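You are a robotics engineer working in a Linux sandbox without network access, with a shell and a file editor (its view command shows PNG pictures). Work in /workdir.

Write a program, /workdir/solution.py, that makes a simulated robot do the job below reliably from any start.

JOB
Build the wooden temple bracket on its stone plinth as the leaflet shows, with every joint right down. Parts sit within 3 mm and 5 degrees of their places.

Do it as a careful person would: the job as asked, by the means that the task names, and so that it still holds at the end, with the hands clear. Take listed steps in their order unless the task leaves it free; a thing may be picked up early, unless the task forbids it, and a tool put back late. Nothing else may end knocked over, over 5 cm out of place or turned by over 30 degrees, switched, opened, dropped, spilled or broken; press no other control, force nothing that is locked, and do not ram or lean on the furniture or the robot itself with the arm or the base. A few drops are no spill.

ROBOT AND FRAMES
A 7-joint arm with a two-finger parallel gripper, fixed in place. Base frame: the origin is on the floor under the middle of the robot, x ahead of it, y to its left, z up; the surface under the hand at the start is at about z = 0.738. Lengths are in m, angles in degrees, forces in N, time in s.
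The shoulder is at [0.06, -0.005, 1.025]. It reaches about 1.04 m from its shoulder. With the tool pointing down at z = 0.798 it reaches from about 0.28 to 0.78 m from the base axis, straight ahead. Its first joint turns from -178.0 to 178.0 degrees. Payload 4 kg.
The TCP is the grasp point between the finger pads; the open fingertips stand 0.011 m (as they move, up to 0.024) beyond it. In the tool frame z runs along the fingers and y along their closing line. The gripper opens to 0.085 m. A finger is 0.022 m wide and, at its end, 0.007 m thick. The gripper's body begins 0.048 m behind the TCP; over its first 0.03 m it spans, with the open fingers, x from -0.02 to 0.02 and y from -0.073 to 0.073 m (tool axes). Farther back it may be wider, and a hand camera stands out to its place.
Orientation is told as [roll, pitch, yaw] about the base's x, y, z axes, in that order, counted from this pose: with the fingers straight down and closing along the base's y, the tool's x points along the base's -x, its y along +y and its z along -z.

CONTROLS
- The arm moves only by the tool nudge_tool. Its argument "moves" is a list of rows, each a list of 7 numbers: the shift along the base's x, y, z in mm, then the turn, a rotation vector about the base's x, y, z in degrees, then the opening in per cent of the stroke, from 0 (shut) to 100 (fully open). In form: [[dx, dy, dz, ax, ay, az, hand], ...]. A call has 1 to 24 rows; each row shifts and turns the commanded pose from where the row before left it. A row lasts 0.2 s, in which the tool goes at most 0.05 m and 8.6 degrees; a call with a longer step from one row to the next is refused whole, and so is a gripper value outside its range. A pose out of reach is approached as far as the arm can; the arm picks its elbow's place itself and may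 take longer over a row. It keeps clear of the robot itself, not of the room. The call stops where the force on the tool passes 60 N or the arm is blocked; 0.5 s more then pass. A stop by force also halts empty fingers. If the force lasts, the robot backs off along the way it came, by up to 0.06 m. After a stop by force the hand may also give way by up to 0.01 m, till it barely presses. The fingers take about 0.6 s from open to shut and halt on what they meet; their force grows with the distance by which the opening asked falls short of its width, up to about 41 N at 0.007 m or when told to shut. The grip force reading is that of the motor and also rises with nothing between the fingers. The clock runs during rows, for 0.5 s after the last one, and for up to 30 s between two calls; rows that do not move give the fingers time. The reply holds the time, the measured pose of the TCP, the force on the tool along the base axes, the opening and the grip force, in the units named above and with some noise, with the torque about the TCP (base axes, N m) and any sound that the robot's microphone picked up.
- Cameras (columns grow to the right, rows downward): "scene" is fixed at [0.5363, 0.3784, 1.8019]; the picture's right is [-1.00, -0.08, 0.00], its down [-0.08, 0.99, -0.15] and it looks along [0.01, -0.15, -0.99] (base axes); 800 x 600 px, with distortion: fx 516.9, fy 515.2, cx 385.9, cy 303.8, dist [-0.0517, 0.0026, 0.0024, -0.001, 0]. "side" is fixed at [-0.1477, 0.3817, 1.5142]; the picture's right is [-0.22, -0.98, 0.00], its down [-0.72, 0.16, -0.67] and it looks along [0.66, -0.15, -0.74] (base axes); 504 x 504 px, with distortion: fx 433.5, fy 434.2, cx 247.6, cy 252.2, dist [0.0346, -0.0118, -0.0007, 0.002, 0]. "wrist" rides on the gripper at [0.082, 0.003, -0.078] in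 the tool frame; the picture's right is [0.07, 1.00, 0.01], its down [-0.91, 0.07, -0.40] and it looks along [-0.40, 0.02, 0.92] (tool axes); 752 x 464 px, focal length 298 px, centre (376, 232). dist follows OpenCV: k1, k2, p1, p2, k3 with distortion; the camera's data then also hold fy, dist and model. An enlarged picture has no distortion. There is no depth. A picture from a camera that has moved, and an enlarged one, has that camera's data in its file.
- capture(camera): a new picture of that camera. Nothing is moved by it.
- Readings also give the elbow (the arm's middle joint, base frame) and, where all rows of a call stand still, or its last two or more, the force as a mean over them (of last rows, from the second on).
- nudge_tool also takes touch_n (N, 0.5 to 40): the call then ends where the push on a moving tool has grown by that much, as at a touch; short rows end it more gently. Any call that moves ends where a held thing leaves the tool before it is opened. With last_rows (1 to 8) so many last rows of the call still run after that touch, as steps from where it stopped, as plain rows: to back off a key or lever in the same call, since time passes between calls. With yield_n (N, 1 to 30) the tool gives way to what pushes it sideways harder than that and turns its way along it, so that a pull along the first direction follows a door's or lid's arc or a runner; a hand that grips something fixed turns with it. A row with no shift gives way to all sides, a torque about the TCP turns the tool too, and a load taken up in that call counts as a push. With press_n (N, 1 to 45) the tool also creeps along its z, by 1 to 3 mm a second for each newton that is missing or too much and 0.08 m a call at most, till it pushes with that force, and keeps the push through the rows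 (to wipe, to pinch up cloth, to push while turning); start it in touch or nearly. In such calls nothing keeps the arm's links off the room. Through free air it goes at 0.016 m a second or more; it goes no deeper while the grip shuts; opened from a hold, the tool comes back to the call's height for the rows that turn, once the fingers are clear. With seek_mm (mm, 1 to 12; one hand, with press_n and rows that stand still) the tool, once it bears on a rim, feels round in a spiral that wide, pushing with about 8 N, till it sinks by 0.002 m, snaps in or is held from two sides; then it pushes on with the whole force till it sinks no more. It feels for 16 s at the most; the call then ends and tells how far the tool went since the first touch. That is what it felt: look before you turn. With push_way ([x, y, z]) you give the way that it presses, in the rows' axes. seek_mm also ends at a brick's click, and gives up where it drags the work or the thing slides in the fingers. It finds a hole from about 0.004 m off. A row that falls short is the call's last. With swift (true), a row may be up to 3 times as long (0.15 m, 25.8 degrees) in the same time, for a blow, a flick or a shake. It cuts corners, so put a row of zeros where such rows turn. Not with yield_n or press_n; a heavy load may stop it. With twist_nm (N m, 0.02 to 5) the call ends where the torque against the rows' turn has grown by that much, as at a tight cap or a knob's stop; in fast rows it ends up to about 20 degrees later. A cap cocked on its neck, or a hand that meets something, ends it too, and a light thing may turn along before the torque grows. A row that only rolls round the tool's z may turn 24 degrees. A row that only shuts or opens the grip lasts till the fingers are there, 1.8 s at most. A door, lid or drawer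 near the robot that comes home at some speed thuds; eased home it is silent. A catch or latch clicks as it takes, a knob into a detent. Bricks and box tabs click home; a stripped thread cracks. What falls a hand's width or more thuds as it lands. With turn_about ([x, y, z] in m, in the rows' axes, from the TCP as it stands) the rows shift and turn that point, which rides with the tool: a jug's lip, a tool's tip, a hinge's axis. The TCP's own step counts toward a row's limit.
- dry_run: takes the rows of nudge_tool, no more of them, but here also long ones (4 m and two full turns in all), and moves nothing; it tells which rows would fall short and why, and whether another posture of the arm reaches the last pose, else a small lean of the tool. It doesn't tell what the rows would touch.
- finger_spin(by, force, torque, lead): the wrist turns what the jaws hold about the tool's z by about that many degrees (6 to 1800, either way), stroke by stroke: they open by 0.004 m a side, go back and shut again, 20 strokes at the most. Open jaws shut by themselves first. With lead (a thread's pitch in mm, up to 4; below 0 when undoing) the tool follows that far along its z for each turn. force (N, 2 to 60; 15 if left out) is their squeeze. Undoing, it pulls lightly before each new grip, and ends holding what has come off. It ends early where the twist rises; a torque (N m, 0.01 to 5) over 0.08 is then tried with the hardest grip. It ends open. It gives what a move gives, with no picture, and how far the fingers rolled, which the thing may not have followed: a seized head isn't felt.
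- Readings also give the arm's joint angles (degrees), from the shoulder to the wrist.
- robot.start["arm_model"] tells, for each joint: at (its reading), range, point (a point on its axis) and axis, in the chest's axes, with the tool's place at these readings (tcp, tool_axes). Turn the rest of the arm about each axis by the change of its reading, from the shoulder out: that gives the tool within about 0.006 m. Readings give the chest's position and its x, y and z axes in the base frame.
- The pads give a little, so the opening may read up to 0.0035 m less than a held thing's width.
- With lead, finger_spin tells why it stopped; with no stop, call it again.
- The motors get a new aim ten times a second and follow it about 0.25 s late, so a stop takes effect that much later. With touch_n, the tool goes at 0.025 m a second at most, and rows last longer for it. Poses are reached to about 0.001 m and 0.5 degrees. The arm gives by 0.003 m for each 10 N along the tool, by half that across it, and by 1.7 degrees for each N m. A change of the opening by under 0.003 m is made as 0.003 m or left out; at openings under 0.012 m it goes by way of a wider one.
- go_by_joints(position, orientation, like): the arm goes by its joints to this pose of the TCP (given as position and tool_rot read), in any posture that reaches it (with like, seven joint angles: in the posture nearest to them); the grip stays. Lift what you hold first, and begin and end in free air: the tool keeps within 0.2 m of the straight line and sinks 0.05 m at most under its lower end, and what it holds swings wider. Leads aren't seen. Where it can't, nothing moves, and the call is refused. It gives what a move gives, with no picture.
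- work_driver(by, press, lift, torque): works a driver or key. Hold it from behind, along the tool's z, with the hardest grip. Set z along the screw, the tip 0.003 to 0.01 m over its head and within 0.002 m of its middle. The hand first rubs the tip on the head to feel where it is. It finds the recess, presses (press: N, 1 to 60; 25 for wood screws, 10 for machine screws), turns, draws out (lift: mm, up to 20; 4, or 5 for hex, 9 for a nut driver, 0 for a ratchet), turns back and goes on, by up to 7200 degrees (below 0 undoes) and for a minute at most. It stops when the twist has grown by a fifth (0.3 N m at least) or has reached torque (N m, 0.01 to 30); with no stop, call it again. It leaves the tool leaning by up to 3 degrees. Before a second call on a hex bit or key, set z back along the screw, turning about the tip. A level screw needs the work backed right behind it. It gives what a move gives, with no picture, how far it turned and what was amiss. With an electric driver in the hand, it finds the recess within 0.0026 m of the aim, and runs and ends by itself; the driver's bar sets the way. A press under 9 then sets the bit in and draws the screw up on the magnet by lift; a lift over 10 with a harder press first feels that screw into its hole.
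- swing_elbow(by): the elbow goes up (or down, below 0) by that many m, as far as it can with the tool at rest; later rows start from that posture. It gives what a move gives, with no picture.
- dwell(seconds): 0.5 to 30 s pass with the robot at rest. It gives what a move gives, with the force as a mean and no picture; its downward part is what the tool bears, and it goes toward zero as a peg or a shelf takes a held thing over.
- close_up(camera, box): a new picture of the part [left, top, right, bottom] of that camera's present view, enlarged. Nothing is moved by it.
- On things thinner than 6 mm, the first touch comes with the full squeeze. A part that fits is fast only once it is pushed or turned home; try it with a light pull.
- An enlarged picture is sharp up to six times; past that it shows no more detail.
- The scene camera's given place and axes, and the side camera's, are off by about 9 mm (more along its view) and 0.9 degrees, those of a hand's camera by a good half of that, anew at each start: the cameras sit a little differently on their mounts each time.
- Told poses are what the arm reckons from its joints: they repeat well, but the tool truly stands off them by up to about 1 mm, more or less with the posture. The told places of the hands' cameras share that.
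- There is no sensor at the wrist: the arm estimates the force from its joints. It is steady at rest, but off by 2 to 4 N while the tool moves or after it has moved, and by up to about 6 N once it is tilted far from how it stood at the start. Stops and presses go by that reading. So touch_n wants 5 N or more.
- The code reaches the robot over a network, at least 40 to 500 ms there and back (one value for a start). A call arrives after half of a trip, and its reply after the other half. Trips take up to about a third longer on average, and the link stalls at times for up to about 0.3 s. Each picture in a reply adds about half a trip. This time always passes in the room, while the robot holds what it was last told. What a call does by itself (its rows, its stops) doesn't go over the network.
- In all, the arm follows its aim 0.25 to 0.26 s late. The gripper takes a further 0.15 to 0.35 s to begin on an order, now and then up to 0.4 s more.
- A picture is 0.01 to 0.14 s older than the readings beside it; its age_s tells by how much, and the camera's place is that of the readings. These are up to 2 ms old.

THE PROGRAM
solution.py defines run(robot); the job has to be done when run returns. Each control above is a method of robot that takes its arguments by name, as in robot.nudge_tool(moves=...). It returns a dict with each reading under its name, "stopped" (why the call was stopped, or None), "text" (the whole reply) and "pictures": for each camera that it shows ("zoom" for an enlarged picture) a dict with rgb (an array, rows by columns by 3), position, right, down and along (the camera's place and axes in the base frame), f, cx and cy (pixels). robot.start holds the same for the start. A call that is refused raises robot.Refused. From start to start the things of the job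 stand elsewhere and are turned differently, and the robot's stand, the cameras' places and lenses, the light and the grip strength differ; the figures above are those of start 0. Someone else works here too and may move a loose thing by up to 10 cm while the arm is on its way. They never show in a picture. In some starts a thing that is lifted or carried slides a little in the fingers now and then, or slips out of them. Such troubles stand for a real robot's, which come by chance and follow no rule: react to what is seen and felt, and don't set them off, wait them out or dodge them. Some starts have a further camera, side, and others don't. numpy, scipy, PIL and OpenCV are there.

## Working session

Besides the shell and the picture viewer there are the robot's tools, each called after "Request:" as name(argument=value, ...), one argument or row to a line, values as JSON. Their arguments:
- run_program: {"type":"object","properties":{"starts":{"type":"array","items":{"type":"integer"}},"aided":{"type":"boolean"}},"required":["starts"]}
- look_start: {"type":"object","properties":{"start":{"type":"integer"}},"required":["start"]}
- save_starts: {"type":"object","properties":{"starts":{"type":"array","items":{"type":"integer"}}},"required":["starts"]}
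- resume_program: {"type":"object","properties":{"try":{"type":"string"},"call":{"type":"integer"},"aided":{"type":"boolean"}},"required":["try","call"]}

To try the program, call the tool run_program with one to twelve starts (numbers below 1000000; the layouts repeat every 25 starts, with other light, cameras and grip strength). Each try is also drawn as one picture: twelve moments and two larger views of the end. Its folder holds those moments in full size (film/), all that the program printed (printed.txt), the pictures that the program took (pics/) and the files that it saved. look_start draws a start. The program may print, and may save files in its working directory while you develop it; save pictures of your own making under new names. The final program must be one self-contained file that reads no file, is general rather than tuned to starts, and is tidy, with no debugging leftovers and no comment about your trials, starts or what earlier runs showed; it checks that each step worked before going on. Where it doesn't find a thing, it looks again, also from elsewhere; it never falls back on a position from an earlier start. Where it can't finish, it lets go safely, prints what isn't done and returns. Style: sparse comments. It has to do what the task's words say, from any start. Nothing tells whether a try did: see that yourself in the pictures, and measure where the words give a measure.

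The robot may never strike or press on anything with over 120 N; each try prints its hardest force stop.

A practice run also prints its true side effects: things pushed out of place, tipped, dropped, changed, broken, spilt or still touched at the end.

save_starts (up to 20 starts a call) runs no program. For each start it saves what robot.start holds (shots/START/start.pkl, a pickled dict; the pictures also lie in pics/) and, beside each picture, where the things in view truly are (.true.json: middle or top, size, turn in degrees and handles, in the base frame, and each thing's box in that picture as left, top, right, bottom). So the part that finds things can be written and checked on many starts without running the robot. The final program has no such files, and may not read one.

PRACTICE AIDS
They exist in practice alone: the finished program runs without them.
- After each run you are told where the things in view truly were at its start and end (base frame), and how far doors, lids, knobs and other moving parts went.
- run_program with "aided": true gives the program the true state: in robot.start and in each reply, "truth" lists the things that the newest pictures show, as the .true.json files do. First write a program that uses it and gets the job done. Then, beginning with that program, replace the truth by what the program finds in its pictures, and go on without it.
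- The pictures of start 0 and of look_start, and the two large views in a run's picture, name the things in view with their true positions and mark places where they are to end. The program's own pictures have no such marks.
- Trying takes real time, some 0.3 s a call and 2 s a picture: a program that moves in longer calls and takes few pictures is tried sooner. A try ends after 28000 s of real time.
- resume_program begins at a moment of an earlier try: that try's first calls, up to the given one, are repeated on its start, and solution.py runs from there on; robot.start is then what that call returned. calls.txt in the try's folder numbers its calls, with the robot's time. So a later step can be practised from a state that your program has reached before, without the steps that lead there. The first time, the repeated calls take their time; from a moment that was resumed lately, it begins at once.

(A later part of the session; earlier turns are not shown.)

```bash
cd /workdir; cat src/g_build.py
```

```text
HOVER, DRAW = 24.0, 130.0
PATIENCE = 28


def sweep(tool):
    """The shift by which a hand that has tipped a bar on its edge pushes it over."""
    return -24 * unit(tool[:3, 2] * (1, 1, 0)) * (abs(tool[2, 1]) > 0.4)


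def circling(bite):
    """Rows of shifts along, outward and up, and a turn, by which a part circles a little while the chamfers meet."""
    yield 0, 0, bite + 1, 0
    for k, share in enumerate(np.linspace(0.08, 1, 15)):
        yield *fan((bite + 0.5 - 4.5 * share) * Z, [90 * k], [0.9 * min(1, 5 * share, 3 - 3 * share)])[0], 0


def weaving(bite):
    """Such rows for a green beam. The blue beams tip sooner than slide, so the laps must be felt for:
    the notches rub on the blue stubs till they straddle them, slide inward, and swing till each lap falls in."""
    way = [(0, 7, 2 * bite + 2, 0)]
    way += [(along, 7 + 1.5 * (-1) ** k, 2 * bite + max(0.5 - 1.5 * k, -4), 0)
            for k, along in enumerate((0, 0, 0, 0, 1.4, 0, -1.4, 0))]
    way += [(0, 4, bite + 1, 0), (0, 0.5, bite - 1.5, 0)]
    way += [(0, 0, 0.7 * bite * (1 - k / 8), (1.8 - 0.15 * k) * (-1) ** k) for k in range(9)]
    return [row for a, b in zip(way, way[1:]) for row in (a, np.add(a, b) / 2)] + way[-1:]


class Builder(Site):
    def placing(self, space, held, width, seat, margin, like=None):
        """The least cost of seating a part that is held so, and the part's pose for it."""
        options, poses = [], alike(self.nominal(seat))
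        for pose in poses if like is None else [nearest(poses, like)]:
            tool = pose @ inverse(held)
            lean = space.workable(tool, seat.entry + 4, 8) if tool[2, 2] < -0.65 else None
            if lean is not None and not space.blocked(tool := self.arm.leaned(tool, 8), width + 7, margin):
                options.append((0.6 * lean + (abs(self.arm.posture(tool)[1]) / 300) ** 2, pose))
        return min(options, key=lambda option: option[0], default=None)

    def picking(self, space, grasp):
        """The further cost of taking a part so, or None if the hand can't. From under the eaves it draws it out."""
        tool, load = grasp.tool, grasp.part.at(grasp.hold)
        if space.sunk(tool, grasp.width + 4, 0.5) or space.workable(tool, grasp.depth + HOVER) is None:
            return None
        cost = 3 * sum(np.abs(apply(tool - other, box([0], (0, 50), (0, -50)))).max() < 20 for other in self.shunned)
        grasp.way, grasp.gap = Z, space.room(tool, grasp.width, load, 500 * Z)
        if grasp.gap and not space.roofed(grasp.part):
            return cost + 8 / grasp.gap ** 2
        grasp.way = -tool[:3, 2]
        out = grasp.backed(DRAW)
        if (grasp.way[2] > 0.97 or space.workable(out, 30) is None
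                or space.blocked(out, grasp.width + 14, 3, load) or space.roofed(load.at(out @ load.pose))):
            return None
        grasp.gap = space.room(tool, grasp.width, load, DRAW * grasp.way)
        return grasp.gap and cost + 3 + 8 / grasp.gap ** 2

    def plan_direct(self, part, seat, instead=None, also=()):
        space, later = self.space(instead or part), self.space(instead or part, also)

        def judge(grasp):
            cost = self.in_sight(grasp) and self.picking(later, grasp)
            placing = cost and self.placing(space, grasp.hold, grasp.width, seat, 1.2)
            return placing and (cost + placing[0], placing[1])

        return cheapest([grasp for grasp in grasps(part) if grasp.hold[2, 2] < -0.65], judge)

    def in_sight(self, grasp):
        """Whether the camera sees an end, peg or notch of a bar that is held so, even after a slide."""
        shape, view = grasp.part.shape, self.arm.preview("wrist", np.eye(4))
        marks = shape.points[shape.sharp & (np.abs(shape.ways[:, 1]) > 0.9) & (shape.points[:, 2] > shape.body.high[2] - 1)]
        marks = grasp.part.at(grasp.hold).world(marks)
        return not shape.is_bar or ((marks[:, 0] > 12) & view.shows(marks + 12 * X)).any()

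    def free_spots(self, space, grasp, attitude):
        """Places on the table where a part can be set down from this grasp, the nearest first."""
        kind, centre, opening = grasp.part.kind, self.plinth.pose[:3, 3], grasp.width + 4
        if space.sunk(laid(kind, self.scale, attitude, centre).pose @ inverse(grasp.hold), opening, 1.5):
            return
        spots = centre + box(span(400, 20), span(400, 20), [0])
        away, out = np.linalg.norm(spots - centre, axis=1), np.linalg.norm((spots - self.arm.shoulder)[:, :2], axis=1)
        room = cKDTree(space.points[:, :2]).query(spots[:, :2])[0]
        costs = np.linalg.norm(spots - grasp.part.centre, axis=1) + 0.3 * away + 0.7 * np.abs(out - 560)
        costs -= 5 * np.minimum(room, grasp.part.radius + 40)
        good = (self.area.find_simplex(spots[:, :2]) >= 0) & (away > 170) & (out < 740) & (room > 24)
        for spot in spots[good][np.argsort(costs[good])][:60]:
            for yaw in sorted(span(165, 15), key=abs):
                part = laid(kind, self.scale, turn(yaw * Z) @ attitude, spot)
                tool = part.pose @ inverse(grasp.hold)
                poses = [tool, frame(sweep(tool)) @ tool] if sweep(tool).any() else [tool]
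                if (all(space.workable(pose, 40) is not None for pose in poses)
                        and not space.passage(envelope(kind, self.scale), part.pose, 14, 500 * Z)
                        and not any(space.blocked(raised(pose, 4), opening, 5) for pose in poses)):
                    yield part

    def plan_staging(self, part, also=()):
        """A grasp and a place on the table where the part lies more upright, or can be taken better."""
        space = self.space(part)
        seat = next(seat for seat in self.seats if seat.kind == part.kind and not seat.part)

        def rights(grasp):
            there = laid(part.kind, self.scale, grasp.attitudes()[0], self.plinth.pose[:3, 3])
            return (tilt_of(there.pose) < tilt_of(grasp.part.pose) - 20 and self.picking(space, grasp)
                    and not space.sunk(there.pose @ inverse(grasp.hold), grasp.width + 4, 1.5))

        def handy(there):
            if self.is_ready(there):
                return self.plan_direct(there, seat, part, also)[1]
            return abs(wrap(tilt_of(there.pose), 90)) > 20 or any(map(rights, grasps(there)))

        def judge(grasp):
            if cost := self.picking(space, grasp):
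                for attitude in grasp.attitudes()[:1 if self.is_ready(part) else None]:
                    for there in filter(handy, itertools.islice(self.free_spots(space, grasp, attitude), 0, 60, 5)):
                        return cost + (tilt_of(attitude) - tilt_of(grasp.attitudes()[0])) / 4, there
            return None

        options = [grasp for grasp in grasps(part) if grasp.attitudes()]
        for grasp in options:
            grasp.cost += tilt_of(grasp.attitudes()[0]) / 4
        return cheapest(options, judge)

    def locate(self, part):
        """Looks closely at a loose part."""
        view = self.arm.look(part.bounds, border=22)
        twins, others = [part.at(part.pose), part.at(part.pose)], [p for p in self.parts if p is not part]
        for twin, reach in zip(twins, (1.2, 7)):
            search([view], loose(twin, 1, 1), [reach, reach, 0, 0, 0, 3 if part.shape.is_bar else 10], 1.2, others)
            fit([view], [twin], [loose(twin, 3, 5, 0.5, 0.1)], others)
        twin = max(twins, key=lambda p: p.quality)
        DEBUG and DEBUG('locate', part.kind, twin.centre - part.centre, twin.quality, view=view, parts=[twin])
        if twin.quality < 0.7:
            raise Trouble(f"the {part.kind} is not where it was")
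        part.pose = twin.pose

    def see_held(self, view, others=()):
        """Measures how the part sits in the fingers."""
        tool, held = self.arm.pose, self.held
        if self.arm.opening < 4:
            raise Trouble(f"the {held.kind} has slipped out")
        pads = tool @ frame((fingertip(self.arm.opening) - 7) * Z)
        spin = 4 if held.kind == "column" else 0
        trials = []
        for reach, pitch in ((1.5, 0), (9, 0), (9, -9), (9, 9), (12, -20), (12, 20)):
            part = held.at(pads @ turn(pitch * Y) @ inverse(pads) @ tool @ held.pose)
            search([view], Freedom([part], pads, [1] * 6), [reach, 1, reach, 0, min(reach, 6), 0], reach / 9 + 0.6, others)
            fit([view], [part], [Freedom([part], pads, [1, 0.5, 1, 0.15, 1, 0.25]),
                                 Freedom([part], part.pose, [0, 0, 0, 0, 0, spin])], others)
            trials.append(part)
            if part.quality > 0.8:
                break
        part = max(trials, key=lambda p: p.quality + 0.05 * (p is trials[0]))
        DEBUG and DEBUG('held', (inverse(tool) @ part.pose)[:3, 3] - held.pose[:3, 3], turn_of(inverse(tool) @ part.pose @ inverse(held.pose)), [p.quality for p in trials], view=view if len(trials) > 1 else None, parts=[part])
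        if part.quality < 0.55:
            raise Trouble(f"the {held.kind} does not sit right in the fingers")
        held.pose = inverse(tool) @ part.pose
        return part

    def pick(self, grasp):
        arm, part = self.arm, grasp.part
        hover = grasp.depth + HOVER
        clear = DRAW if grasp.way[2] < 1 else hover
        self.travel(grasp.backed(clear), grasp.width + 2 * grasp.gap)
        try:
            if clear > hover:
                arm.home_in(grasp.backed(hover), 2, pace=15)
            self.locate(part)
            arm.home_in(grasp.backed(grasp.depth + 8), 0.8)
            if not arm.follow([grasp.tool], pace=4, touch_n=9):
                raise Trouble(f"the fingers met something at the {part.kind}")
            arm.grip(0)
            DEBUG and DEBUG('gripped', arm.opening, grasp.width, arm.force)
            if not -4.5 < arm.opening - grasp.width < 2:
                arm.grip(max(arm.opening, grasp.width) + 2 * grasp.gap)
                raise Trouble(f"the fingers missed the {part.kind}")
        except Trouble:
            self.lose(part)
            self.shunned.append(grasp.tool)
            arm.follow([grasp.backed(clear)], pace=15)
            raise
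        self.loose.remove(part)
        self.held, self.width = part.at(grasp.hold), arm.opening
        if not arm.follow([grasp.backed(14 if self.is_ready(part) and clear == hover else clear)], pace=7):
            raise Trouble(f"the {part.kind} did not come up")

    def rise(self, height, pace):
        poses = [self.arm.leaned(raised(self.arm.aim, z), 25) for z in np.linspace(0, height, 6)[1:]]
        self.arm.follow([pose for pose in poses if pose is not None], pace=pace, rest=1)

    def set_down(self, there):
        arm, tool = self.arm, there.pose @ inverse(self.held.pose)
        self.travel(raised(tool, 22))
        with contextlib.suppress(Trouble):
            self.see_held(arm.look(self.held.at(arm.pose @ self.held.pose).bounds), self.parts)
        tool, space = there.pose @ inverse(self.held.pose), self.space()
        if arm.opening < 4 or space.workable(tool, 22) is None or space.blocked(tool, self.width + 4, -1):
            raise Trouble(f"the {there.kind} has slid in the fingers")
        arm.home_in(raised(tool, 14), 1.5)
        arm.follow([tool], pace=2, rest=1, touch_n=7)
        arm.grip(arm.opening + (4 if sweep(tool).any() else 10))
        self.held = None
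        if sweep(tool).any():
            arm.follow([frame(sweep(tool)) @ arm.aim], pace=2, touch_n=9)
        self.rise(35, 10)
        self.loose.append(there)
        if not self.is_ready(there):
            self.lose(there)

    def match_tower(self, view, seats, others):
        """The woodwork as a picture shows it; empty unless it, and the parts in these seats, are in place."""
        twins = {seat: seat.part.at(seat.part.pose) for seat in self.seats[len(self.tower) > 1:] if seat.part}
        others = [*others, *self.loose] + [self.plinth] * (len(self.tower) > 1)
        group, axis = list(twins.values()), frame(self.plinth.centre)
        search([view], Freedom(group, axis, [1] * 6), [2.8, 2.8, 0, 0, 0, 0], 0.7, others)
        self.fit_tower([view], twins, [Freedom(group, axis, [0.7, 0.7, 0, 0, 0, 0.05])], others)
        DEBUG and DEBUG('tower', group[-1].centre - self.tower[-1].centre, np.average([p.quality for p in group], weights=[p.evidence + 1e-6 for p in group]), [twins[s].quality for s in seats if s in twins], view=view, parts=group + others)
        amiss = any(p.quality < 0.8 * p.shape.fair_match and p.evidence > 25 for s, p in twins.items() if s in seats)
        return {} if amiss or sum(p.evidence * (p.shape.fair_match - p.quality) for p in group) > 8 else twins

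    def see_tower(self, view, seats, others=()):
        twins = self.match_tower(view, seats, others)
        for seat, twin in twins.items():
            seat.part.pose = twin.pose
        return bool(twins)

    def sight(self, seat):
        """Sees the held part and its seat in one picture; gives the part and the picture."""
        part = self.held.at(self.arm.pose @ self.held.pose)
        view = self.arm.look(np.vstack([part.bounds, self.nominal(seat).bounds]), border=8 if part.shape.is_bar else 22)
        part = self.see_held(view, self.tower)
        DEBUG and DEBUG('  sight', (lambda T: (T[:3, 3], turn_of(T)))(inverse(nearest(alike(self.target(seat)), part.pose)) @ part.pose), 'F', self.arm.force)
        return part, view

    def goal(self, seat, like=None):
        """The target, turned that way round which suits the present hold, or else most like the given pose."""
        placing = self.placing(self.space(), self.held.pose, self.width, seat, 0.0, like)
        if not placing:
            raise Trouble(f"the {seat.kind} can't be seated as it is held")
        return self.held.at(nearest(alike(self.target(seat)), placing[1]))

    def over(self, pose, height):
        tool = self.arm.leaned(raised(pose @ inverse(self.held.pose), height), 15, pose[:3, 3] + height * Z)
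        if tool is None:
            raise Trouble("the seat is out of reach")
        return tool

    def approach(self, seat):
        """Comes over the seat; a broad part stays a little back, so that the camera sees the tenon."""
        goal, space = self.goal(seat), self.space()
        tool = self.over(goal.pose, seat.entry * self.scale + 16)
        back = frame(-(goal.shape.high[0] + 8) * unit(tool[:3, 0] * (1, 1, 0))) @ tool
        if seat.step <= 3 and space.workable(back, 0) is not None and not space.blocked(back, self.width, 3, self.held):
            tool = back
        self.travel(tool)
        part, view = self.sight(seat)
        if not self.see_tower(view, seat.joints, [part]):
            self.doubt = True
            raise Trouble("the tower is not as it was")

    def eased(self, seat, goal):
        """The goal, brought towards square, so that the joints below come to the middle of their play."""
        nominal, shift = self.nominal(seat), self.shift_of(10) if "beam" in seat.kind else self.shift_of(2) / 2
        step = inverse(goal) @ frame(shift) @ nearest(alike(nominal), goal)
        limits = np.array([2.5, 0.4, 0] if seat.kind == "green beam" else [1, 1, 0] if seat.central else [0.4, 0.4, 0])
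        return goal @ frame(np.clip(step[:3, 3], -limits, limits)) @ turn(np.clip(turn_of(step)[2], -0.5, 0.5) * Z)

    def lower(self, seat, offset):
        """One try at the joint, that far off its middle; tells whether the part went right down."""
        arm, entry, bite = self.arm, seat.entry * self.scale, seat.bite * self.scale
        for _ in range(3):
            goal, before = self.goal(seat, arm.pose @ self.held.pose), self.held.bounds
            start = goal.pose @ frame(np.r_[offset, 0])
            arm.follow([self.over(start, entry + 8)], pace=15)
            arm.home_in(self.over(start, entry + 3), 0.6)
            self.sight(seat)
            if np.abs(apply(arm.pose, self.held.bounds) - apply(arm.pose, before)).max(0) @ (1, 1, 0.4) < 1:
                break
        outward = np.copysign(1, start[:3, 1] @ (goal.centre - self.plinth.centre))
        poses = [self.over(start @ frame((along, outward * across, 0)) @ turn(yaw * Z), height)
                 for along, across, height, yaw in (weaving if seat.kind == "green beam" else circling)(bite)]
        end = self.eased(seat, goal.pose)
        arm.follow(poses + [self.over(end, 1), self.over(end, 0)], pace=3,
                   touch_n=14 if seat.central else 8, rest=1)
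        part, view = self.sight(seat)
        return part.centre[2] - goal.centre[2] < 2.5 and self.match_tower(view, seat.joints, [part])

    def insert(self, seat):
        arm = self.arm
        for _ in range(3):
            self.approach(seat)
            seat.tries += 1
            if self.lower(seat, fan(np.zeros(3), [135 * seat.tries], [0.8 * (seat.tries > 2)])[0, :2]):
                break
            DEBUG and DEBUG('TROUBLE', 'retry', seat.kind)
            self.rise(seat.entry + 8, 4)
        else:
            self.doubt = True
            raise Trouble(f"the {seat.kind} does not go down")
        part, target = self.held.at(arm.pose @ self.held.pose), self.target(seat).pose
        arm.grip(arm.opening + 7)
        yaw = heading(nearest(alike(part), target)[:, 0])
        self.held, seat.part = None, part.at(frame(target[:3, 3]) @ turn(yaw * Z))
        self.rise(32, 10)
        self.check_seat(seat)

    def check_seat(self, seat):
        part = seat.part
        view = self.arm.look(part.bounds, border=8 if part.shape.is_bar else 25)
        if not (self.see_tower(view, [seat, *seat.joints]) and self.sits(part, [view])):
            self.doubt = True
            raise Trouble(f"the {seat.kind} does not sit right")
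        DEBUG and DEBUG('SEATED', seat.kind, self.nominal(seat).local(part.pose[:3, 3]), turn_of(inverse(self.nominal(seat).pose) @ part.pose)[2])
        # One of a green beam's laps is behind the hand, so it takes a look from all round.
        self.doubt = seat.kind == "green beam"

    def candidates(self, kind):
        return sorted((part for part in self.loose if part.kind == kind),
                      key=lambda part: np.linalg.norm((part.centre - self.plinth.centre)[:2]))

    def make_room(self):
        """Moves a part aside that the growing tower would shut in; tells whether there was one."""
        later = [seat for seat in self.seats if not seat.part]
        for k, seat in list(enumerate(later))[1:]:
            also = [self.nominal(other) for other in later[:k]]
            for part in self.candidates(seat.kind)[sum(p.kind == seat.kind for p in also):][:1]:
                space = self.space(part, also)
                if not any(self.picking(space, grasp) and grasp.way[2] == 1 for grasp in grasps(part)):
                    DEBUG and DEBUG('=== make room', part.kind)
                    if self.stage(part, also):
                        return True
        self.rearranged = False
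        return False

    def stage(self, part, also=()):
        _, grasp, there = self.plan_staging(part, also)
        DEBUG and DEBUG('=== staging', part.kind, part.centre, tilt_of(part.pose), grasp and (there.centre, tilt_of(there.pose), grasp.gap, grasp.depth, 180 - tilt_of(grasp.tool), grasp.way))
        if grasp:
            self.doubt = self.is_aloft(part)
            self.pick(grasp)
            self.set_down(there)
        return bool(grasp)

    def plan_drag(self, part):
        space = self.space(part)
        spots = part.world(part.shape.spots[0][1])
        top = np.r_[part.centre[:2], spots[np.linalg.norm((spots - part.centre)[:, :2], axis=1) < 16, 2].max()]
        inward = heading(self.arm.shoulder - top)
        tools = [pointing(top, inward + yaw, pitch) @ frame((11 * (pitch > 0), 0, -fingertip(0)))
                 for pitch in (0, 20, 40, 55) for yaw in sorted(span(150, 30), key=abs)]
        tools = [tool for tool in tools if space.workable(tool, 30) is not None and not space.blocked(tool, 0, 1)]
        for length, way in itertools.product((35, 70, 120), sorted(span(165, 15), key=abs)):
            shift = fan(np.zeros(3), [inward + way], [length])[0]
            there = part.at(frame(shift) @ part.pose)
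            if abs(way) > 45 and self.area.find_simplex(there.centre[:2]) < 0:
                continue
            if space.passage(envelope(part.kind, part.scale), part.pose, -2, shift):
                continue
            for tool in tools:
                if space.workable(frame(shift) @ tool, 30) is not None and not space.blocked(tool, 0, 1, ray=shift):
                    if any(self.picking(space, grasp) for grasp in grasps(there)):
                        return tool, shift
                    break
        return None

    def drag(self, part):
        """Draws a part that can't be gripped into the open, with the shut fingers on its top."""
        arm, plan = self.arm, self.plan_drag(part)
        DEBUG and DEBUG('=== drag', part.kind, part.centre, plan and (180 - tilt_of(plan[0]), plan[1]))
        if plan:
            tool, shift = plan
            self.travel(raised(tool, 25), 0)
            arm.follow([raised(tool, -6)], pace=3, touch_n=7)
            arm.follow([frame(shift) @ arm.aim], pace=5, press_n=8, push_way=[0, 0, -1])
            arm.aim = arm.pose
            self.rise(30, 10)
            self.lose(part)
        return bool(plan)

    def handle(self, part, seat):
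        """Seats a part, or else brings it a step nearer to that; tells whether there was a way."""
        if self.buried(part):
            return False
        grasp = part.kind == seat.kind and not self.is_aloft(part) and self.plan_direct(part, seat)[1]
        if not grasp:
            return self.stage(part)
        DEBUG and DEBUG('=== plan', seat.kind, part.centre, (grasp.gap, grasp.depth, 180 - tilt_of(grasp.hold), grasp.hold[:3, 3]))
        self.pick(grasp)
        self.insert(seat)
        return True

    def work_towards(self, seat):
        wanted = self.candidates(seat.kind)
        fallen = sorted((part for part in self.loose if not self.is_ready(part)), key=lambda part: -part.centre[2])
        neighbours = (other for part in wanted for other in self.loose if gap_between(part, other) < 16)
        if not (any(self.handle(part, seat) for part in fallen)
                or self.rearranged and self.make_room()
                or any(self.handle(part, seat) for part in wanted if part not in fallen)
                or any(self.stage(other) for other in neighbours if other not in wanted + fallen)
                or any(self.drag(part) for part in wanted + fallen if not self.is_aloft(part))):
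            for part in wanted:
                self.lose(part)
            self.hints.append(self.plinth.centre)
            raise Trouble(f"no {seat.kind} can be {'got at' if wanted else 'found'}")

    def put_aside(self):
        grasp = Grasp(self.held.at(self.arm.pose @ self.held.pose), self.arm.pose, self.width, 0, 0)
        for attitude in grasp.attitudes():
            for there in self.free_spots(self.space(), grasp, attitude):
                return self.set_down(there)
        raise Trouble(f"there is no room to put the {self.held.kind} down")

    def free_hand(self):
        if self.held:
            self.arm.follow([], rest=4)
            DEBUG and DEBUG('opening', self.arm.opening, self.width, self.arm.pose[:3, 3])
            if self.arm.opening > 4:
                return self.put_aside()
            self.hints.append(apply(self.arm.pose, self.held.centre))
            self.held = None

    def recover(self):
        self.free_hand()
        if self.doubt:
            self.check_tower()
        if self.hints or self.searching:
            self.find_missing()

    def withdraw(self):
        arm = self.arm
        for _ in range(2):
                self.free_hand()
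        if self.held:
            arm.follow([raised(arm.aim, self.table - arm.aim[2, 3])], pace=5, touch_n=7)
            arm.grip(arm.opening + 10)
            self.held = None
            self.rise(60, 10)
            self.travel(self.lookout(45), STROKE)

    def build(self):
        tallest, stalled, reason = 0, 0, None
        while stalled < PATIENCE:
            DEBUG and DEBUG('state', self)
            seat = next((seat for seat in self.seats if not seat.part), None)
            try:
                if self.area is None:
                    self.survey()
                elif self.held or self.doubt or self.hints or self.searching:
                    self.recover()
                elif seat:
                    self.work_towards(seat)
                else:
                    break
            except Exception as trouble:
                DEBUG and DEBUG('TROUBLE', trouble if isinstance(trouble, Trouble) else 'CRASH ' + repr(trouble) + traceback.format_exc())
                reason = trouble
            stalled = 0 if len(self.tower) > tallest else stalled + 1
            tallest = max(tallest, len(self.tower))
        DEBUG and DEBUG('INSPECT', np.array([np.linalg.norm(s.part.centre - self.nominal(s).centre) for s in self.seats if s.part]))
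        self.withdraw()
        DEBUG and DEBUG('END', sum(not seat.part for seat in self.seats))
        if left := [f"{seat.kind} (step {seat.step})" for seat in self.seats if not seat.part]:
            print(f"Not done: {', '.join(left)}. The last trouble: {reason}.")
```

```bash
cd /workdir; cat src/e_plan.py; cat src/f_site.py
```

```text
@functools.lru_cache(None)
def fingers(opening):
    return Solids(finger_boxes(opening))


@functools.lru_cache(None)
def envelope(kind, scale):
    return Solids([scale * SHAPES[kind].bounds])


class Space:
    """What the hand and its load have to keep clear of."""

    def __init__(self, arm, table, points, clutter):
        self.arm, self.table = arm, table
        self.points = np.vstack([clutter, points])
        self.doubt = np.zeros(len(self.points))
        self.doubt[:len(clutter)] = np.where(clutter[:, 2] > table + 70, 18, 10)

    def passage(self, solids, pose, margin, ray):
        offsets = self.points - apply(pose, solids.middle)
        share = np.clip(offsets @ ray / (ray @ ray), 0, 1)
        near = np.linalg.norm(offsets - share[:, None] * ray, axis=1) < solids.radius + margin + self.doubt
        if not near.any():
            return 0.0
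        points = apply(inverse(pose), self.points[near])
        return solids.crossings(points, -ray @ pose[:3, :3], margin + self.doubt[near, None]).max()

    def roofed(self, part):
        """Whether some of the tower hangs over a part, or nearly."""
        high = (self.doubt == 0) & (self.points[:, 2] > max(self.table + 75, part.bounds[:, 2].max() + 25))
        return envelope(part.kind, 1.0).crossings(part.local(self.points[high]), -500 * part.pose[2, :3], 7).any()

    def sunk(self, tool, opening, margin, load=None):
        """By how much the hand or its load is nearer to the table than the margin."""
        bodies = [(fingers(round(opening)), 0), (self.arm.housing, 3)] + [(load, 0)] * bool(load)
        return max(0, *(self.table + margin + more - apply(tool, body.corners)[:, 2].min() for body, more in bodies))

    def blocked(self, tool, opening, margin, load=None, ray=500 * Z):
        """How far the hand must go along the ray till nothing more is in its way; 0 where all is free."""
        bodies = [(fingers(round(opening)), tool, margin), (self.arm.housing, tool, margin + 3)]
        if load is not None:
            bodies.append((envelope(load.kind, load.scale), tool @ load.pose, 1.5 * margin - 6))
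        if posture := self.arm.posture(tool):
            wrist = self.arm.wrist(tool)
            bodies.append((self.arm.forearm, frame(wrist) @ turn_between(Z, posture[0] - wrist), margin))
        share = max(self.passage(*body, ray) for body in bodies)
        return max(self.sunk(tool, opening, margin), share * np.linalg.norm(ray))

    def route(self, start, goal, opening, load):
        """Poses up to the goal that pass over all that is on the way, no higher than need be."""
        shift = goal[:3, 3] - start[:3, 3]
        for swing in sorted(wrap(heading(goal[:, 1]) - heading(start[:, 1])) + span(360, 360), key=abs)[:2]:
            rest = turn_of(inverse(turn(swing * Z) @ start) @ goal)
            n = 1 + int(max(np.linalg.norm(shift) / 24, np.hypot(swing, np.linalg.norm(rest)) / 7.5))
            line = [frame(start[:3, 3] + t * shift, (turn(t * swing * Z) @ start @ turn(t * rest))[:3, :3])
                    for t in np.linspace(0, 1, 2 * n + 1)]
            margins = np.minimum(11, 1 + 4 * (n - np.abs(span(n, 1))))
            lifts, slope = np.zeros(len(line)), np.linspace(0, shift[2], len(line))
            for _ in range(6):
                poses = [self.arm.leaned(raised(pose, lift), 70) for pose, lift in zip(line, lifts)]
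                if any(pose is None for pose in poses):
                    break
                if np.abs(np.diff([self.arm.posture(pose)[1] for pose in poses])).max() > 90:
                    break
                more = np.array([max(self.blocked(p, opening, m, load), self.sunk(p, opening, 3.5 * m - 3, load))
                                 for p, m in zip(poses, margins)])
                if more.max() < 1:
                    return poses[::2] + [goal]
                heights = slope + np.maximum(lifts, ndimage.maximum_filter1d((lifts + more + 2) * (more > 0), 5))
                lifts = np.minimum(np.maximum.accumulate(heights), np.maximum.accumulate(heights[::-1])[::-1]) - slope
        raise Trouble("no free way for the hand")

    def workable(self, tool, rise, lean=0):
        """The lean that the arm needs to work at a pose and to rise from it; None if it can't."""
        poses = [self.arm.leaned(tool, lean), self.arm.leaned(raised(tool, rise), 1.5 * lean)]
        if any(pose is None or abs(self.arm.posture(pose)[1]) > 172 for pose in poses):
            return None
        return np.linalg.norm(turn_of(poses[1] @ inverse(tool)))

    def room(self, tool, width, load, ray):
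        """The widest of a few gaps that the fingers can keep to a part here; None if there's no room."""
        for gap, margin in ((7, 3), (4.5, 2.5), (3, 1.5), (1.8, 0.5)):
            if not self.blocked(tool, width + 2 * gap, margin, load, ray):
                return gap
        return None


NIP = 6.0
GRIP_DEPTHS = {"column": (24,), "large cross block": (22,), "small cross block": (16,), "grooved block": (15, 11),
               "short blue arm": (10,), "short green arm": (10,), "long blue arm": (13, 9),
               "long green arm": (13, 9), "blue beam": (10, 7), "green beam": (13, 10, 7)}


class Grasp:
    def __init__(self, part, tool, width, depth, cost):
        self.part, self.hold = part, inverse(tool) @ part.pose
        self.width, self.depth, self.cost = width, depth, cost
        self.gap, self.way = None, Z

    @property
    def tool(self):
        return self.part.pose @ inverse(self.hold)

    def backed(self, distance):
        return frame(distance * self.way) @ self.tool

    def attitudes(self):
        """Attitudes in which the part can be set down from this grasp, the most upright first."""
        now, is_bar = frame(axes=self.part.pose[:3, :3]), self.part.shape.is_bar
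        closing, along = self.hold[1:3, :3]
        level = unit(np.cross(closing, Z))
        ups = [Z, -Z, level, -level] if abs(closing[2]) < 0.5 else [X, -X, Y, -Y]
        found = [turn_between(apply(now, up), Z) @ now for up in ups
                 if up @ along < -0.38 and not (is_bar and abs(up[0]) > 0.5)]
        # A bar that is only nipped can be tipped half over on its edge, and pushed the rest of the way.
        if is_bar and self.depth == NIP and abs(along[0]) < 0.1:
            found += [a for a in (found[0] @ turn(40 * X), found[0] @ turn(-40 * X)) if tilt_of(a) < tilt_of(found[0])]
        return sorted(found, key=tilt_of)


def grasps(part):
    """Ways to take a part by two of its sides, each with a cost for how far it is from the handiest."""
    axes = part.pose[:3, :3].T
    closings = [sign * axis for axis in axes for sign in (1, -1)]
    if part.kind == "column":
        level = unit(np.cross(axes[2], Z) + 1e-3 * axes[0])
        closings = [apply(turn(a * axes[2]), level) for a in range(0, 360, 30 if abs(axes[2, 2]) > 0.9 else 180)]
    for closing in closings:
        if abs(closing[2]) > 0.6:
            continue
        down = unit(closing * closing[2] - Z)
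        square = frame(part.world(part.shape.body.middle), np.c_[np.cross(closing, down), closing, down])
        length, width, height = np.ptp(apply(inverse(square), part.world(part.shape.body.corners)), axis=0)
        if width > 62:
            continue
        # Off the middle, the fingers miss an arm's notch and the camera sees a beam's end.
        offsets = {0: 0.0, -7: 3.0, 7: 3.0} if "block" in part.kind else {0: 0.0}
        if "arm" in part.kind:
            offsets = {-27: 0.0, 27: 0.4} | ({-42: 0.7, 42: 0.9, -60: 2.0, 60: 2.0} if length > 150 else {})
        elif "beam" in part.kind:
            offsets = {30: 0.0, 42: 0.4, 0: 0.8, -30: 0.6, -44: 0.8, 55: 1.2, -56: 1.4}
        depths = [depth * part.scale for depth in GRIP_DEPTHS[part.kind]]
        if tilt_of(part.pose) > 45:
            depths = [12, NIP] if part.shape.is_bar else [height / 2 + 14, height / 2 + 9, height / 2 + 4]
        for (offset, cost), pitch, (shallow, depth) in itertools.product(
                offsets.items(), (15, 0, 30, -15, 45, -30, -38, 53, 60, 66), enumerate(depths)):
            depth = min(depth, height - 3.5)
            sine, cosine = np.sin(np.radians(abs(pitch))), np.cos(np.radians(pitch))
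            pad = (offset * part.scale, 0, depth - height / 2 - 11 * sine - 6 * cosine)
            tool = square @ frame(pad) @ turn(pitch * Y) @ frame((6 - fingertip(width)) * Z)
            yield Grasp(part, tool, width, depth, cost + ((pitch - 8) / 25) ** 2 + shallow * (1 + 2 * sine))


def cheapest(candidates, judge):
    """The candidate with the least whole cost; judge gives its further cost and a result, or None."""
    best = np.inf, None, None
    for candidate in sorted(candidates, key=lambda c: c.cost):
        if candidate.cost >= best[0] - 0.25:
            break
        verdict = judge(candidate)
        if verdict and candidate.cost + verdict[0] < best[0]:
            best = candidate.cost + verdict[0], candidate, verdict[1]
    return best


class Seat:
    """A part's place over the plinth, whose plaque faces -y. It sinks in by entry, and its joints guide it for bite."""

    def __init__(self, step, kind, x, y, z, yaw, entry):
        self.step, self.kind, self.entry = step, kind, entry
        self.model = Part(kind, frame((x, y, z)) @ turn(yaw * Z), 1.0)
        self.central = not (x or y)
        self.bite = entry / 2 if "green" in kind else entry
        self.part, self.joints, self.tries = None, {}, 0


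def leaflet():
    def ring(radius, yaw):
        return [(radius * x, radius * y, yaw + 90 * abs(y)) for x, y in ((1, 0), (-1, 0), (0, 1), (0, -1))]

    middle, across = [(0, 0, 0)], [(0, 0, 90)]
    steps = [("plinth", 0, 0, middle), ("column", BOSS, 14, middle), ("large cross block", 86, 10, middle),
             ("short blue arm", 104, 12, middle), ("short green arm", 104, 24, across),
             ("small cross block", 128, 6, middle), ("grooved block", 128, 6, ring(INNER, 0)),
             ("long blue arm", 140, 8, middle), ("long green arm", 140, 24, across),
             ("grooved block", 164, 6, ring(OUTER, 90)),
             ("blue beam", 176, 8, ring(OUTER, 90)[2:]), ("green beam", 176, 20, ring(OUTER, 90)[:2])]
    seats = [Seat(number, kind, x, y, z, yaw, entry)
             for number, (kind, z, entry, places) in enumerate(steps, 1) for x, y, yaw in places]
    for lower, upper in itertools.combinations(seats, 2):
        skin = upper.model.world(upper.model.shape.skin)
        touching = skin[lower.model.shape.distance(lower.model.local(skin)) < 0.05]
        if len(touching) > 3:
            upper.joints[lower] = np.array([touching.min(0), touching.max(0)])
    return seats


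class Site:
    """What is known of the table, the loose parts and the tower."""

    def __init__(self, arm):
        self.arm, self.seats = arm, leaflet()
        self.loose, self.held, self.clutter = [], None, np.zeros((0, 3))
        self.table, self.scale, self.area = 738.0, 1.0, None
        self.hints, self.shunned, self.refuted, self.palette = [], [], [], None
        self.doubt, self.rearranged, self.searching = False, True, False
        scene = arm.first["scene"]
        self.bearing = heading(scene.ground(scene.centre, self.table) - arm.shoulder)
        self.table_points = fan(np.r_[arm.shoulder[:2], self.table], self.bearing + span(26, 2), range(440, 700, 15))

    @property
    def plinth(self):
        return self.seats[0].part

    @property
    def tower(self):
        return [seat.part for seat in self.seats if seat.part]

    @property
    def parts(self):
        return self.tower + self.loose

    def missing(self):
        needed = collections.Counter(seat.kind for seat in self.seats if not seat.part)
        return needed - collections.Counter(part.kind for part in self.loose + [self.held] if part)

    def nominal(self, seat):
        pose = seat.model.pose
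        return Part(seat.kind, self.plinth.pose @ frame(self.scale * pose[:3, 3], pose[:3, :3]), self.scale)

    def target(self, seat):
        """Where a part must go to meet the parts below as they really sit, as square as their play allows."""
        part = self.nominal(seat)
        points = self.plinth.world([patch.mean(0) for patch in seat.joints.values()])
        motions = [lower.part.pose @ inverse(self.nominal(lower).pose) for lower in seat.joints]
        shifts = np.array([apply(motion, point) - point for motion, point in zip(motions, points)])
        levers = (points - points.mean(0)) * (1, 1, 0)
        if np.abs(levers).max() > 20:
            yaw = np.degrees(np.cross(levers, shifts)[:, 2].sum() / (levers ** 2).sum())
            play = 0.0 if "beam" in seat.kind else 0.3
        else:
            yaw, play = np.mean([turn_of(motion)[2] for motion in motions]), 2.0
        yaw -= np.clip(yaw, -play, play)
        shift, along = shifts.mean(0), part.pose[:3, 0]
        if seat.kind == "blue beam":
            shift += along * (along @ (self.shift_of(seat.step - 1) - shift))
        return part.at(frame(shift) @ about(points.mean(0), turn(yaw * Z)) @ part.pose)

    def shift_of(self, step):
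        """How far the parts of a step sit off their nominal places."""
        shifts = [seat.part.centre - self.nominal(seat).centre for seat in self.seats if seat.step == step and seat.part]
        return np.mean(shifts or [0 * Z], axis=0)

    def space(self, without=None, also=()):
        clutter = self.clutter
        # A part that is unaccounted for may lie anywhere on the tower.
        if self.searching:
            ghosts = [self.nominal(seat) for seat in self.seats if seat.part or seat.tries]
            clutter = np.vstack([clutter] + [part.world(part.shape.skin[::8]) + 30 * Z for part in ghosts])
        points = [part.world(part.shape.skin) for part in self.parts + list(also) if part is not without]
        points = np.vstack([np.zeros((0, 3))] + points)
        if without:
            points = points[~without.holds(points)]
        return Space(self.arm, self.table, points, clutter)

    def buried(self, part):
        """Whether another part lies on this one or close over it."""
        return any(cover(part, other) > cover(other, part) for other in self.parts)

    def is_aloft(self, part):
        return part.centre[2] > self.table + 75

    def is_ready(self, part):
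        return tilt_of(part.pose) < 3 and part.pose[2, 3] < self.table + 3

    def overhead(self, tool):
        """A pose high over the table, on the tool's side, with the wrist in the middle of its range."""
        azimuth = self.bearing + np.clip(heading(tool[:3, 3] - self.arm.shoulder) - self.bearing, -50, 50)
        return pointing(fan(np.r_[self.arm.shoulder[:2], self.table + 330], [azimuth], [450])[0], azimuth + 180, 20)

    def travel(self, goal, opening=None):
        arm, space = self.arm, self.space()
        if arm.strained:
            self.unwind(self.overhead(arm.aim))
        widest = arm.opening if opening is None else max(arm.opening, opening)
        try:
< truncated lines 290-390 >
...riftFreedom([view], 0.3) for view in used], rounds=(2.5, 1.5, 0.8, 0.4))
        DEBUG and DEBUG('plinth', len(used), plinth.quality, np.abs([view.drift for view in used]).max())
        if len(used) < 6 or views[-1] not in used or np.abs([view.drift for view in used]).max() > 3:
            raise Trouble("the views of the plinth don't agree")
        self.table, self.scale = plinth.pose[2, 3], plinth.scale

    def aim_fixed_cameras(self):
        self.travel(self.lookout(-45))
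        view = self.arm.picture("scene")
        if seen := self.sight_plinth(view, 80):
            aim_camera(view, seen.at(nearest(alike(seen), self.plinth.pose)).bounds, self.plinth.bounds)

    def calibrate_on_parts(self, views):
        seen = {part: part.centre for part in self.parts}
        for part in self.loose:
            settle(views, part, self.parts, 9)
        parts = [self.plinth] + [part for part in self.loose if part.quality > 0.55]
        freedoms = [Freedom(self.parts, np.eye(4), [0, 0, 3, 0, 0, 0]), ScaleFreedom(self.loose, 0.02),
                    ScaleFreedom([self.plinth], 0.02), MountFreedom(self.arm.mounts["wrist"], [3, 3, 3, 0.4, 0.4, 0.4])]
        freedoms += [loose(part, 3, 3) for part in parts] + [DriftFreedom([view], 0.15) for view in views]
        fit(views, parts, freedoms, self.parts, rounds=(1.2, 0.6, 0.4))
        self.table, self.scale = self.plinth.pose[2, 3], parts[-1].scale * 1.0025
        for part in self.parts:
            part.scale = self.scale
        aim_camera(self.arm.first["scene"], np.array([seen[p] for p in parts]), np.array([p.centre for p in parts]))
        DEBUG and DEBUG('calibrated', self.table, self.scale, np.sort([p.quality for p in self.loose]), self.missing())

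    def find_front(self, views):
        """Turns the plinth's frame so that the plaque faces its -y."""
        plinth = self.plinth
        for side, slant in [(None, 0)] + list(itertools.product(range(4), (40, 30))):
            if side is not None:
                views = self.view_from(plinth.centre, heading(plinth.pose[:, 0]) + 90 * side - 90, 260, slant)
            shares = np.nan_to_num(plaque_shares(plinth, views, self.table_points, self.loose))
            DEBUG and DEBUG('plaque', shares)
            if shares.max() > 0.6:
                plinth.pose = plinth.pose @ turn(90 * shares.argmax() * Z)
                return
        raise Trouble("the plinth's plaque is not to be seen")

    def lose(self, part):
        self.loose.remove(part)
        self.hints.append(part.centre)

    def views_of(self, centre, radius):
        """Three pictures of a place, from sides that lie far apart and have it in sight."""
        back, options, chosen, views = heading(self.arm.shoulder - centre) + 11 * len(self.refuted) % 30, [], [], []
        marks = centre + box(span(radius / 3, radius / 6), span(radius / 3, radius / 6), [0])
        for side, slant in itertools.product(range(-180, 180, 30), (15, 33, 48)):
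            for extra in (0, 60, 130):
                if (tool := self.vantage(centre, back + side, 165 + 0.7 * radius + extra, slant)) is not None:
                    view = self.arm.preview("wrist", tool)
                    merit = view.shows(marks, self.tower).mean() - extra / 500 - abs(slant - 33) / 70
                    options.append((merit, unit(view.eye - centre), side, tool))
                    break
        for _ in range(min(3, len(options))):
            chosen.append(max(options, key=lambda o: o[0] + 1.5 * min([0.8] + [np.linalg.norm(o[1] - c[1]) for c in chosen])))
        for *_, tool in sorted(chosen, key=lambda option: option[2]):
            with contextlib.suppress(Trouble):
                self.travel(tool, STROKE)
                views.append(self.arm.look(fan(centre, range(0, 360, 30), [radius])))
        return views

    def check_loose(self, views, centre, radius):
        for part in [part for part in self.loose if np.linalg.norm(part.centre - centre) < radius]:
            twin = part.at(part.pose)
            settle(views, twin, [p for p in self.parts if p is not part], 4)
            if twin.evidence > 30 and twin.quality < part.shape.fair_match:
                DEBUG and DEBUG('gone', part.kind, twin.quality, twin.evidence)
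                self.lose(part)
            elif twin.evidence > 30 and mismatch(twin, part) > 2:
                part.pose = twin.pose

    def refit(self, part, views):
        twin = part.at(part.pose)
        fit(views, [twin], [loose(twin, 2, 2, 2, 2)], [p for p in self.parts if p is not part])
        DEBUG and DEBUG('sits', part.kind, twin.quality, twin.evidence, twin.centre - part.centre, (twin.bounds - part.bounds)[:, 2].max())
        return twin

    def sits(self, part, views, least=0.6):
        """Whether a part of the tower is there and right down."""
        twin = self.refit(part, views)
        lifts = (twin.bounds - part.bounds)[:, 2]
        return twin.evidence < 20 or twin.quality > least and lifts.mean() < 2 and lifts.max() < 3.5

    def fit_tower(self, views, twins, freedoms, others, rounds=(1.0, 0.4)):
        """Fits stand-ins for the parts in some seats, each free within the play of its joints."""
        ties = [Tie(twins[upper], twins[lower], upper.model.local(patch), lower.model.local(patch))
                for upper in twins for lower, patch in upper.joints.items() if lower in twins]
        plays = [loose(twin, 1, 1.5) for seat, twin in twins.items() if seat.joints]
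        fit(views, list(twins.values()), freedoms + plays, others, rounds, ties)

    def follow_plinth(self, views):
        """Finds the plinth, and what stands on it, again if it has been pushed or moved."""
        def tried(motion):
            twins = {seat: seat.part.at(motion @ seat.part.pose) for seat in self.seats if seat.part}
            whole = Freedom(twins.values(), frame(twins[base].centre), [3, 3, 0, 0, 0, 2])
            return search(views, whole, [12, 12, 0, 0, 0, 6], 2.5), twins, whole

        base = self.seats[0]
        score, twins, whole = tried(np.eye(4))
        if score < 0.25:
            motions = [frame(shift) @ about(self.plinth.centre, turn(yaw * Z))
                       for shift in box(span(96, 24), span(96, 24), [0]) for yaw in span(36, 12)]
            _, twins, whole = max(map(tried, motions), key=lambda result: result[0])
        drifts = [DriftFreedom([view], 0.5) for view in views]
        self.fit_tower(views, twins, [whole] + drifts, self.loose, (2, 1, 0.4))
        DEBUG and DEBUG('  fitted', score, twins[base].centre - self.plinth.centre, [v.drift for v in views], [p.quality for p in whole.parts], view=views, parts=whole.parts)
        moved = mismatch(twins[base], self.plinth) > 2.5
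        if not moved or twins[base].quality > 0.45:
            back = (self.plinth.centre - twins[base].centre) * (not moved)
            for seat, twin in list(twins.items())[0 if moved else 1:]:
                seat.part.pose = frame(back) @ twin.pose
            for drift in drifts:
                drift.advance(back)
        return twins

    def check_tower(self):
        """Strikes those parts off the tower, from the top down, that no longer sit in their places."""
        def sound(seat):
            if self.buried(seat.part) and seat.kind != "blue beam":
                return seat.central or twins[seat].quality > 0.3 or twins[seat].evidence < 20
            return self.sits(seat.part, views, 0.33 if self.missing() else seat.part.shape.fair_match)

        top = max(part.bounds[:, 2].max() for part in self.tower)
        views = self.views_of(np.r_[self.plinth.centre[:2], 0.2 * self.table + 0.8 * top], 145)
        twins, self.doubt = self.follow_plinth(views), False
        for part in list(filter(self.is_aloft, self.loose)):
            self.relocate(part, views)
        for seat in self.seats[:0:-1]:
            if seat.part and not sound(seat):
                self.unseat(seat, views)
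        self.count_in()
        return views

    def unseat(self, seat, views):
        """Makes a seated part, and all that rest on it, count as loose."""
        for upper in self.seats:
            if upper.part and seat in upper.joints:
                self.unseat(upper, views)
        DEBUG and DEBUG('TROUBLE', 'unseat', seat.kind)
        self.loose.append(seat.part)
        seat.part = None
        self.relocate(self.loose[-1], views)

    def count_in(self):
        """Makes the loose parts that sit right down in their places count as seated."""
        for seat, part in itertools.product(self.seats, list(self.loose)):
            if not seat.part and seat.kind == part.kind and all(lower.part for lower in seat.joints):
                offsets = part.bounds - part.at(nearest(alike(self.target(seat)), part.pose)).bounds
                if np.linalg.norm(offsets.mean(0) * (1, 1, 1.4)) < 2.8 and (np.abs(offsets) < (7, 7, 3)).all():
                    seat.part = part.at(raised(levelled(part.pose), -offsets[:, 2].mean()))
                    self.loose.remove(part)
                    DEBUG and DEBUG('FOUND', 'in its seat', part.kind, offsets.mean(0))

    def relocate(self, part, views):
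        """Looks for a part on the tower near its last known place."""
        self.lose(part)
        reach = [7, 4, 7, 10, 9, 3] if part.shape.is_bar else [4, 4, 7, 12, 12, 8]
        search(views, Freedom([part], frame(part.centre, part.pose[:3, :3]), [1] * 6), reach, 2.0, self.parts)
        twin = self.refit(part, views)
        if twin.quality > 0.7:
            self.loose.append(twin)

    def wanted(self, colour):
        return [kind for kind in self.missing() if SHAPES[kind].colour == colour]

    def strays(self, views, colour, centre, radius):
        """Lumps that could be a missing part of this colour, the likeliest first."""
        def refusals(lump):
            return sum(np.linalg.norm(lump.mean(0) - place) < 25 for place in self.refuted)

        def oddness(lump):
            size = np.linalg.norm(lump.std(0)) * 3 ** 0.5
            misfit = min(abs(np.log(size / SHAPES[kind].radius)) for kind in self.wanted(colour))
            on_clutter = np.median(cKDTree(self.clutter).query(lump)[0]) < 15
            return np.linalg.norm(lump.mean(0) - centre) + 150 * (misfit + on_clutter + refusals(lump))

        found = self.wanted(colour) and lumps(views, self.palette, colour, centre, radius, self.table, self.parts)
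        return sorted((lump for lump in found if refusals(lump) < 3), key=oddness)

    def take_in(self, part):
        """Adds a part to the loose ones, laid square on the table where it very nearly is so."""
        up = part.pose[:3, np.abs(part.pose[2, :3]).argmax()]
        attitude = turn_between(up * np.sign(up[2]), Z) @ frame(axes=part.pose[:3, :3])
        square = laid(part.kind, self.scale, attitude, np.r_[part.centre[:2], self.table])
        self.rearranged = True
        self.loose.append(square if mismatch(part, square) < 1.8 else part)
        if self.is_ready(self.loose[-1]):
            self.clear_clutter([part])
        DEBUG and DEBUG('FOUND', part.kind, part.centre, part.quality, tilt_of(part.pose), mismatch(part, square))
        self.count_in()

    def examine(self, point):
        """Looks round a place for the parts that are missing."""
        centre = np.r_[point[:2], self.table + 40]
        views = self.views_of(centre, 200)
        self.check_loose(views, centre, 220)
        if np.linalg.norm(centre - self.plinth.centre) < 220:
            views += self.check_tower()
        for colour in HUES:
            for lump in self.strays(views, colour, centre, 220)[:3]:
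                if self.wanted(colour):
                    radius = max(SHAPES[kind].radius for kind in self.wanted(colour)) + 30
                    self.examine_closely(colour, lump.mean(0), radius)

    def examine_closely(self, colour, centre, radius):
        views = self.views_of(centre, radius)
        while found := self.strays(views, colour, centre, radius + 10):
            kinds = self.wanted(colour)
            part = recognise(views, self.palette.grey, found[0], kinds, self.scale, self.table, self.parts)
            if not part:
                break
            self.take_in(part)
        if self.wanted(colour):
            self.refuted.append(centre)

    def find_missing(self):
        visited, self.searching = [], True
        for wide in (False, True):
            if wide and self.missing():
                self.hints = self.look_round()[:4] + [self.plinth.centre]
            while self.hints and self.missing():
                point = self.hints.pop(0)
                if all(np.linalg.norm((point - other)[:2]) > 45 for other in visited):
                    DEBUG and DEBUG('examine', point, list(self.missing()))
                    visited.append(point)
                    self.examine(point)
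        self.hints, self.searching = [], False

    def look_round(self):
        """Looks from above, with the arm to either side; gives places where missing parts may be, the likeliest first."""
        side = np.copysign(45, heading(self.arm.pose[:3, 3] - self.arm.shoulder) - self.bearing)
        first, places = self.plan(self.arm.first["scene"]), []
        for azimuth in (side, -side):
            self.travel(self.lookout(azimuth), STROKE)
            plan = self.look_from_above()
            for colour in filter(self.wanted, HUES):
                for patch in plan.patches(colour):
                    place, old = plan.place(patch.mean(0)), first.masks[colour][tuple(patch.T[::-1])].mean()
                    places.append((np.linalg.norm(place - self.plinth.centre) + 500 * old, place))
            if not self.missing():
                break
        return [place for _, place in sorted(places, key=lambda p: p[0]) if 380 < np.hypot(*place[:2]) < 1050]

    def plan(self, view):
        return Plan(view, grey_of(view, self.table_points), self.plinth.pose[:3, 3] + 14 * Z, 620, self.parts, self.clutter)

    def look_from_above(self):
        whole, tiles = self.arm.picture("scene"), {}
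        size = whole.size // 4

        def close_views(points):
            pixels = whole.project(points)
            low, high = np.clip([(pixels.min(0) - 4) // size, (pixels.max(0) + 4) // size], 0, 3)
            cells = list(itertools.product(*(range(int(a), int(b) + 1) for a, b in zip(low, high))))
            for cell in cells:
                if cell not in tiles:
                    tiles[cell] = self.arm.picture("scene", np.r_[size * cell, size * cell + size])
            return [tiles[cell] for cell in cells]

        plan = self.plan(whole)
        if self.area is None:
            found = identify(plan, close_views, self.missing(), self.scale, self.table, self.parts)
            for part in sorted(found, key=lambda p: -p.quality):
                if part.kind in self.missing():
                    DEBUG and DEBUG('found', part.kind, part.centre, part.quality)
                    self.loose.append(part)
        return plan
```

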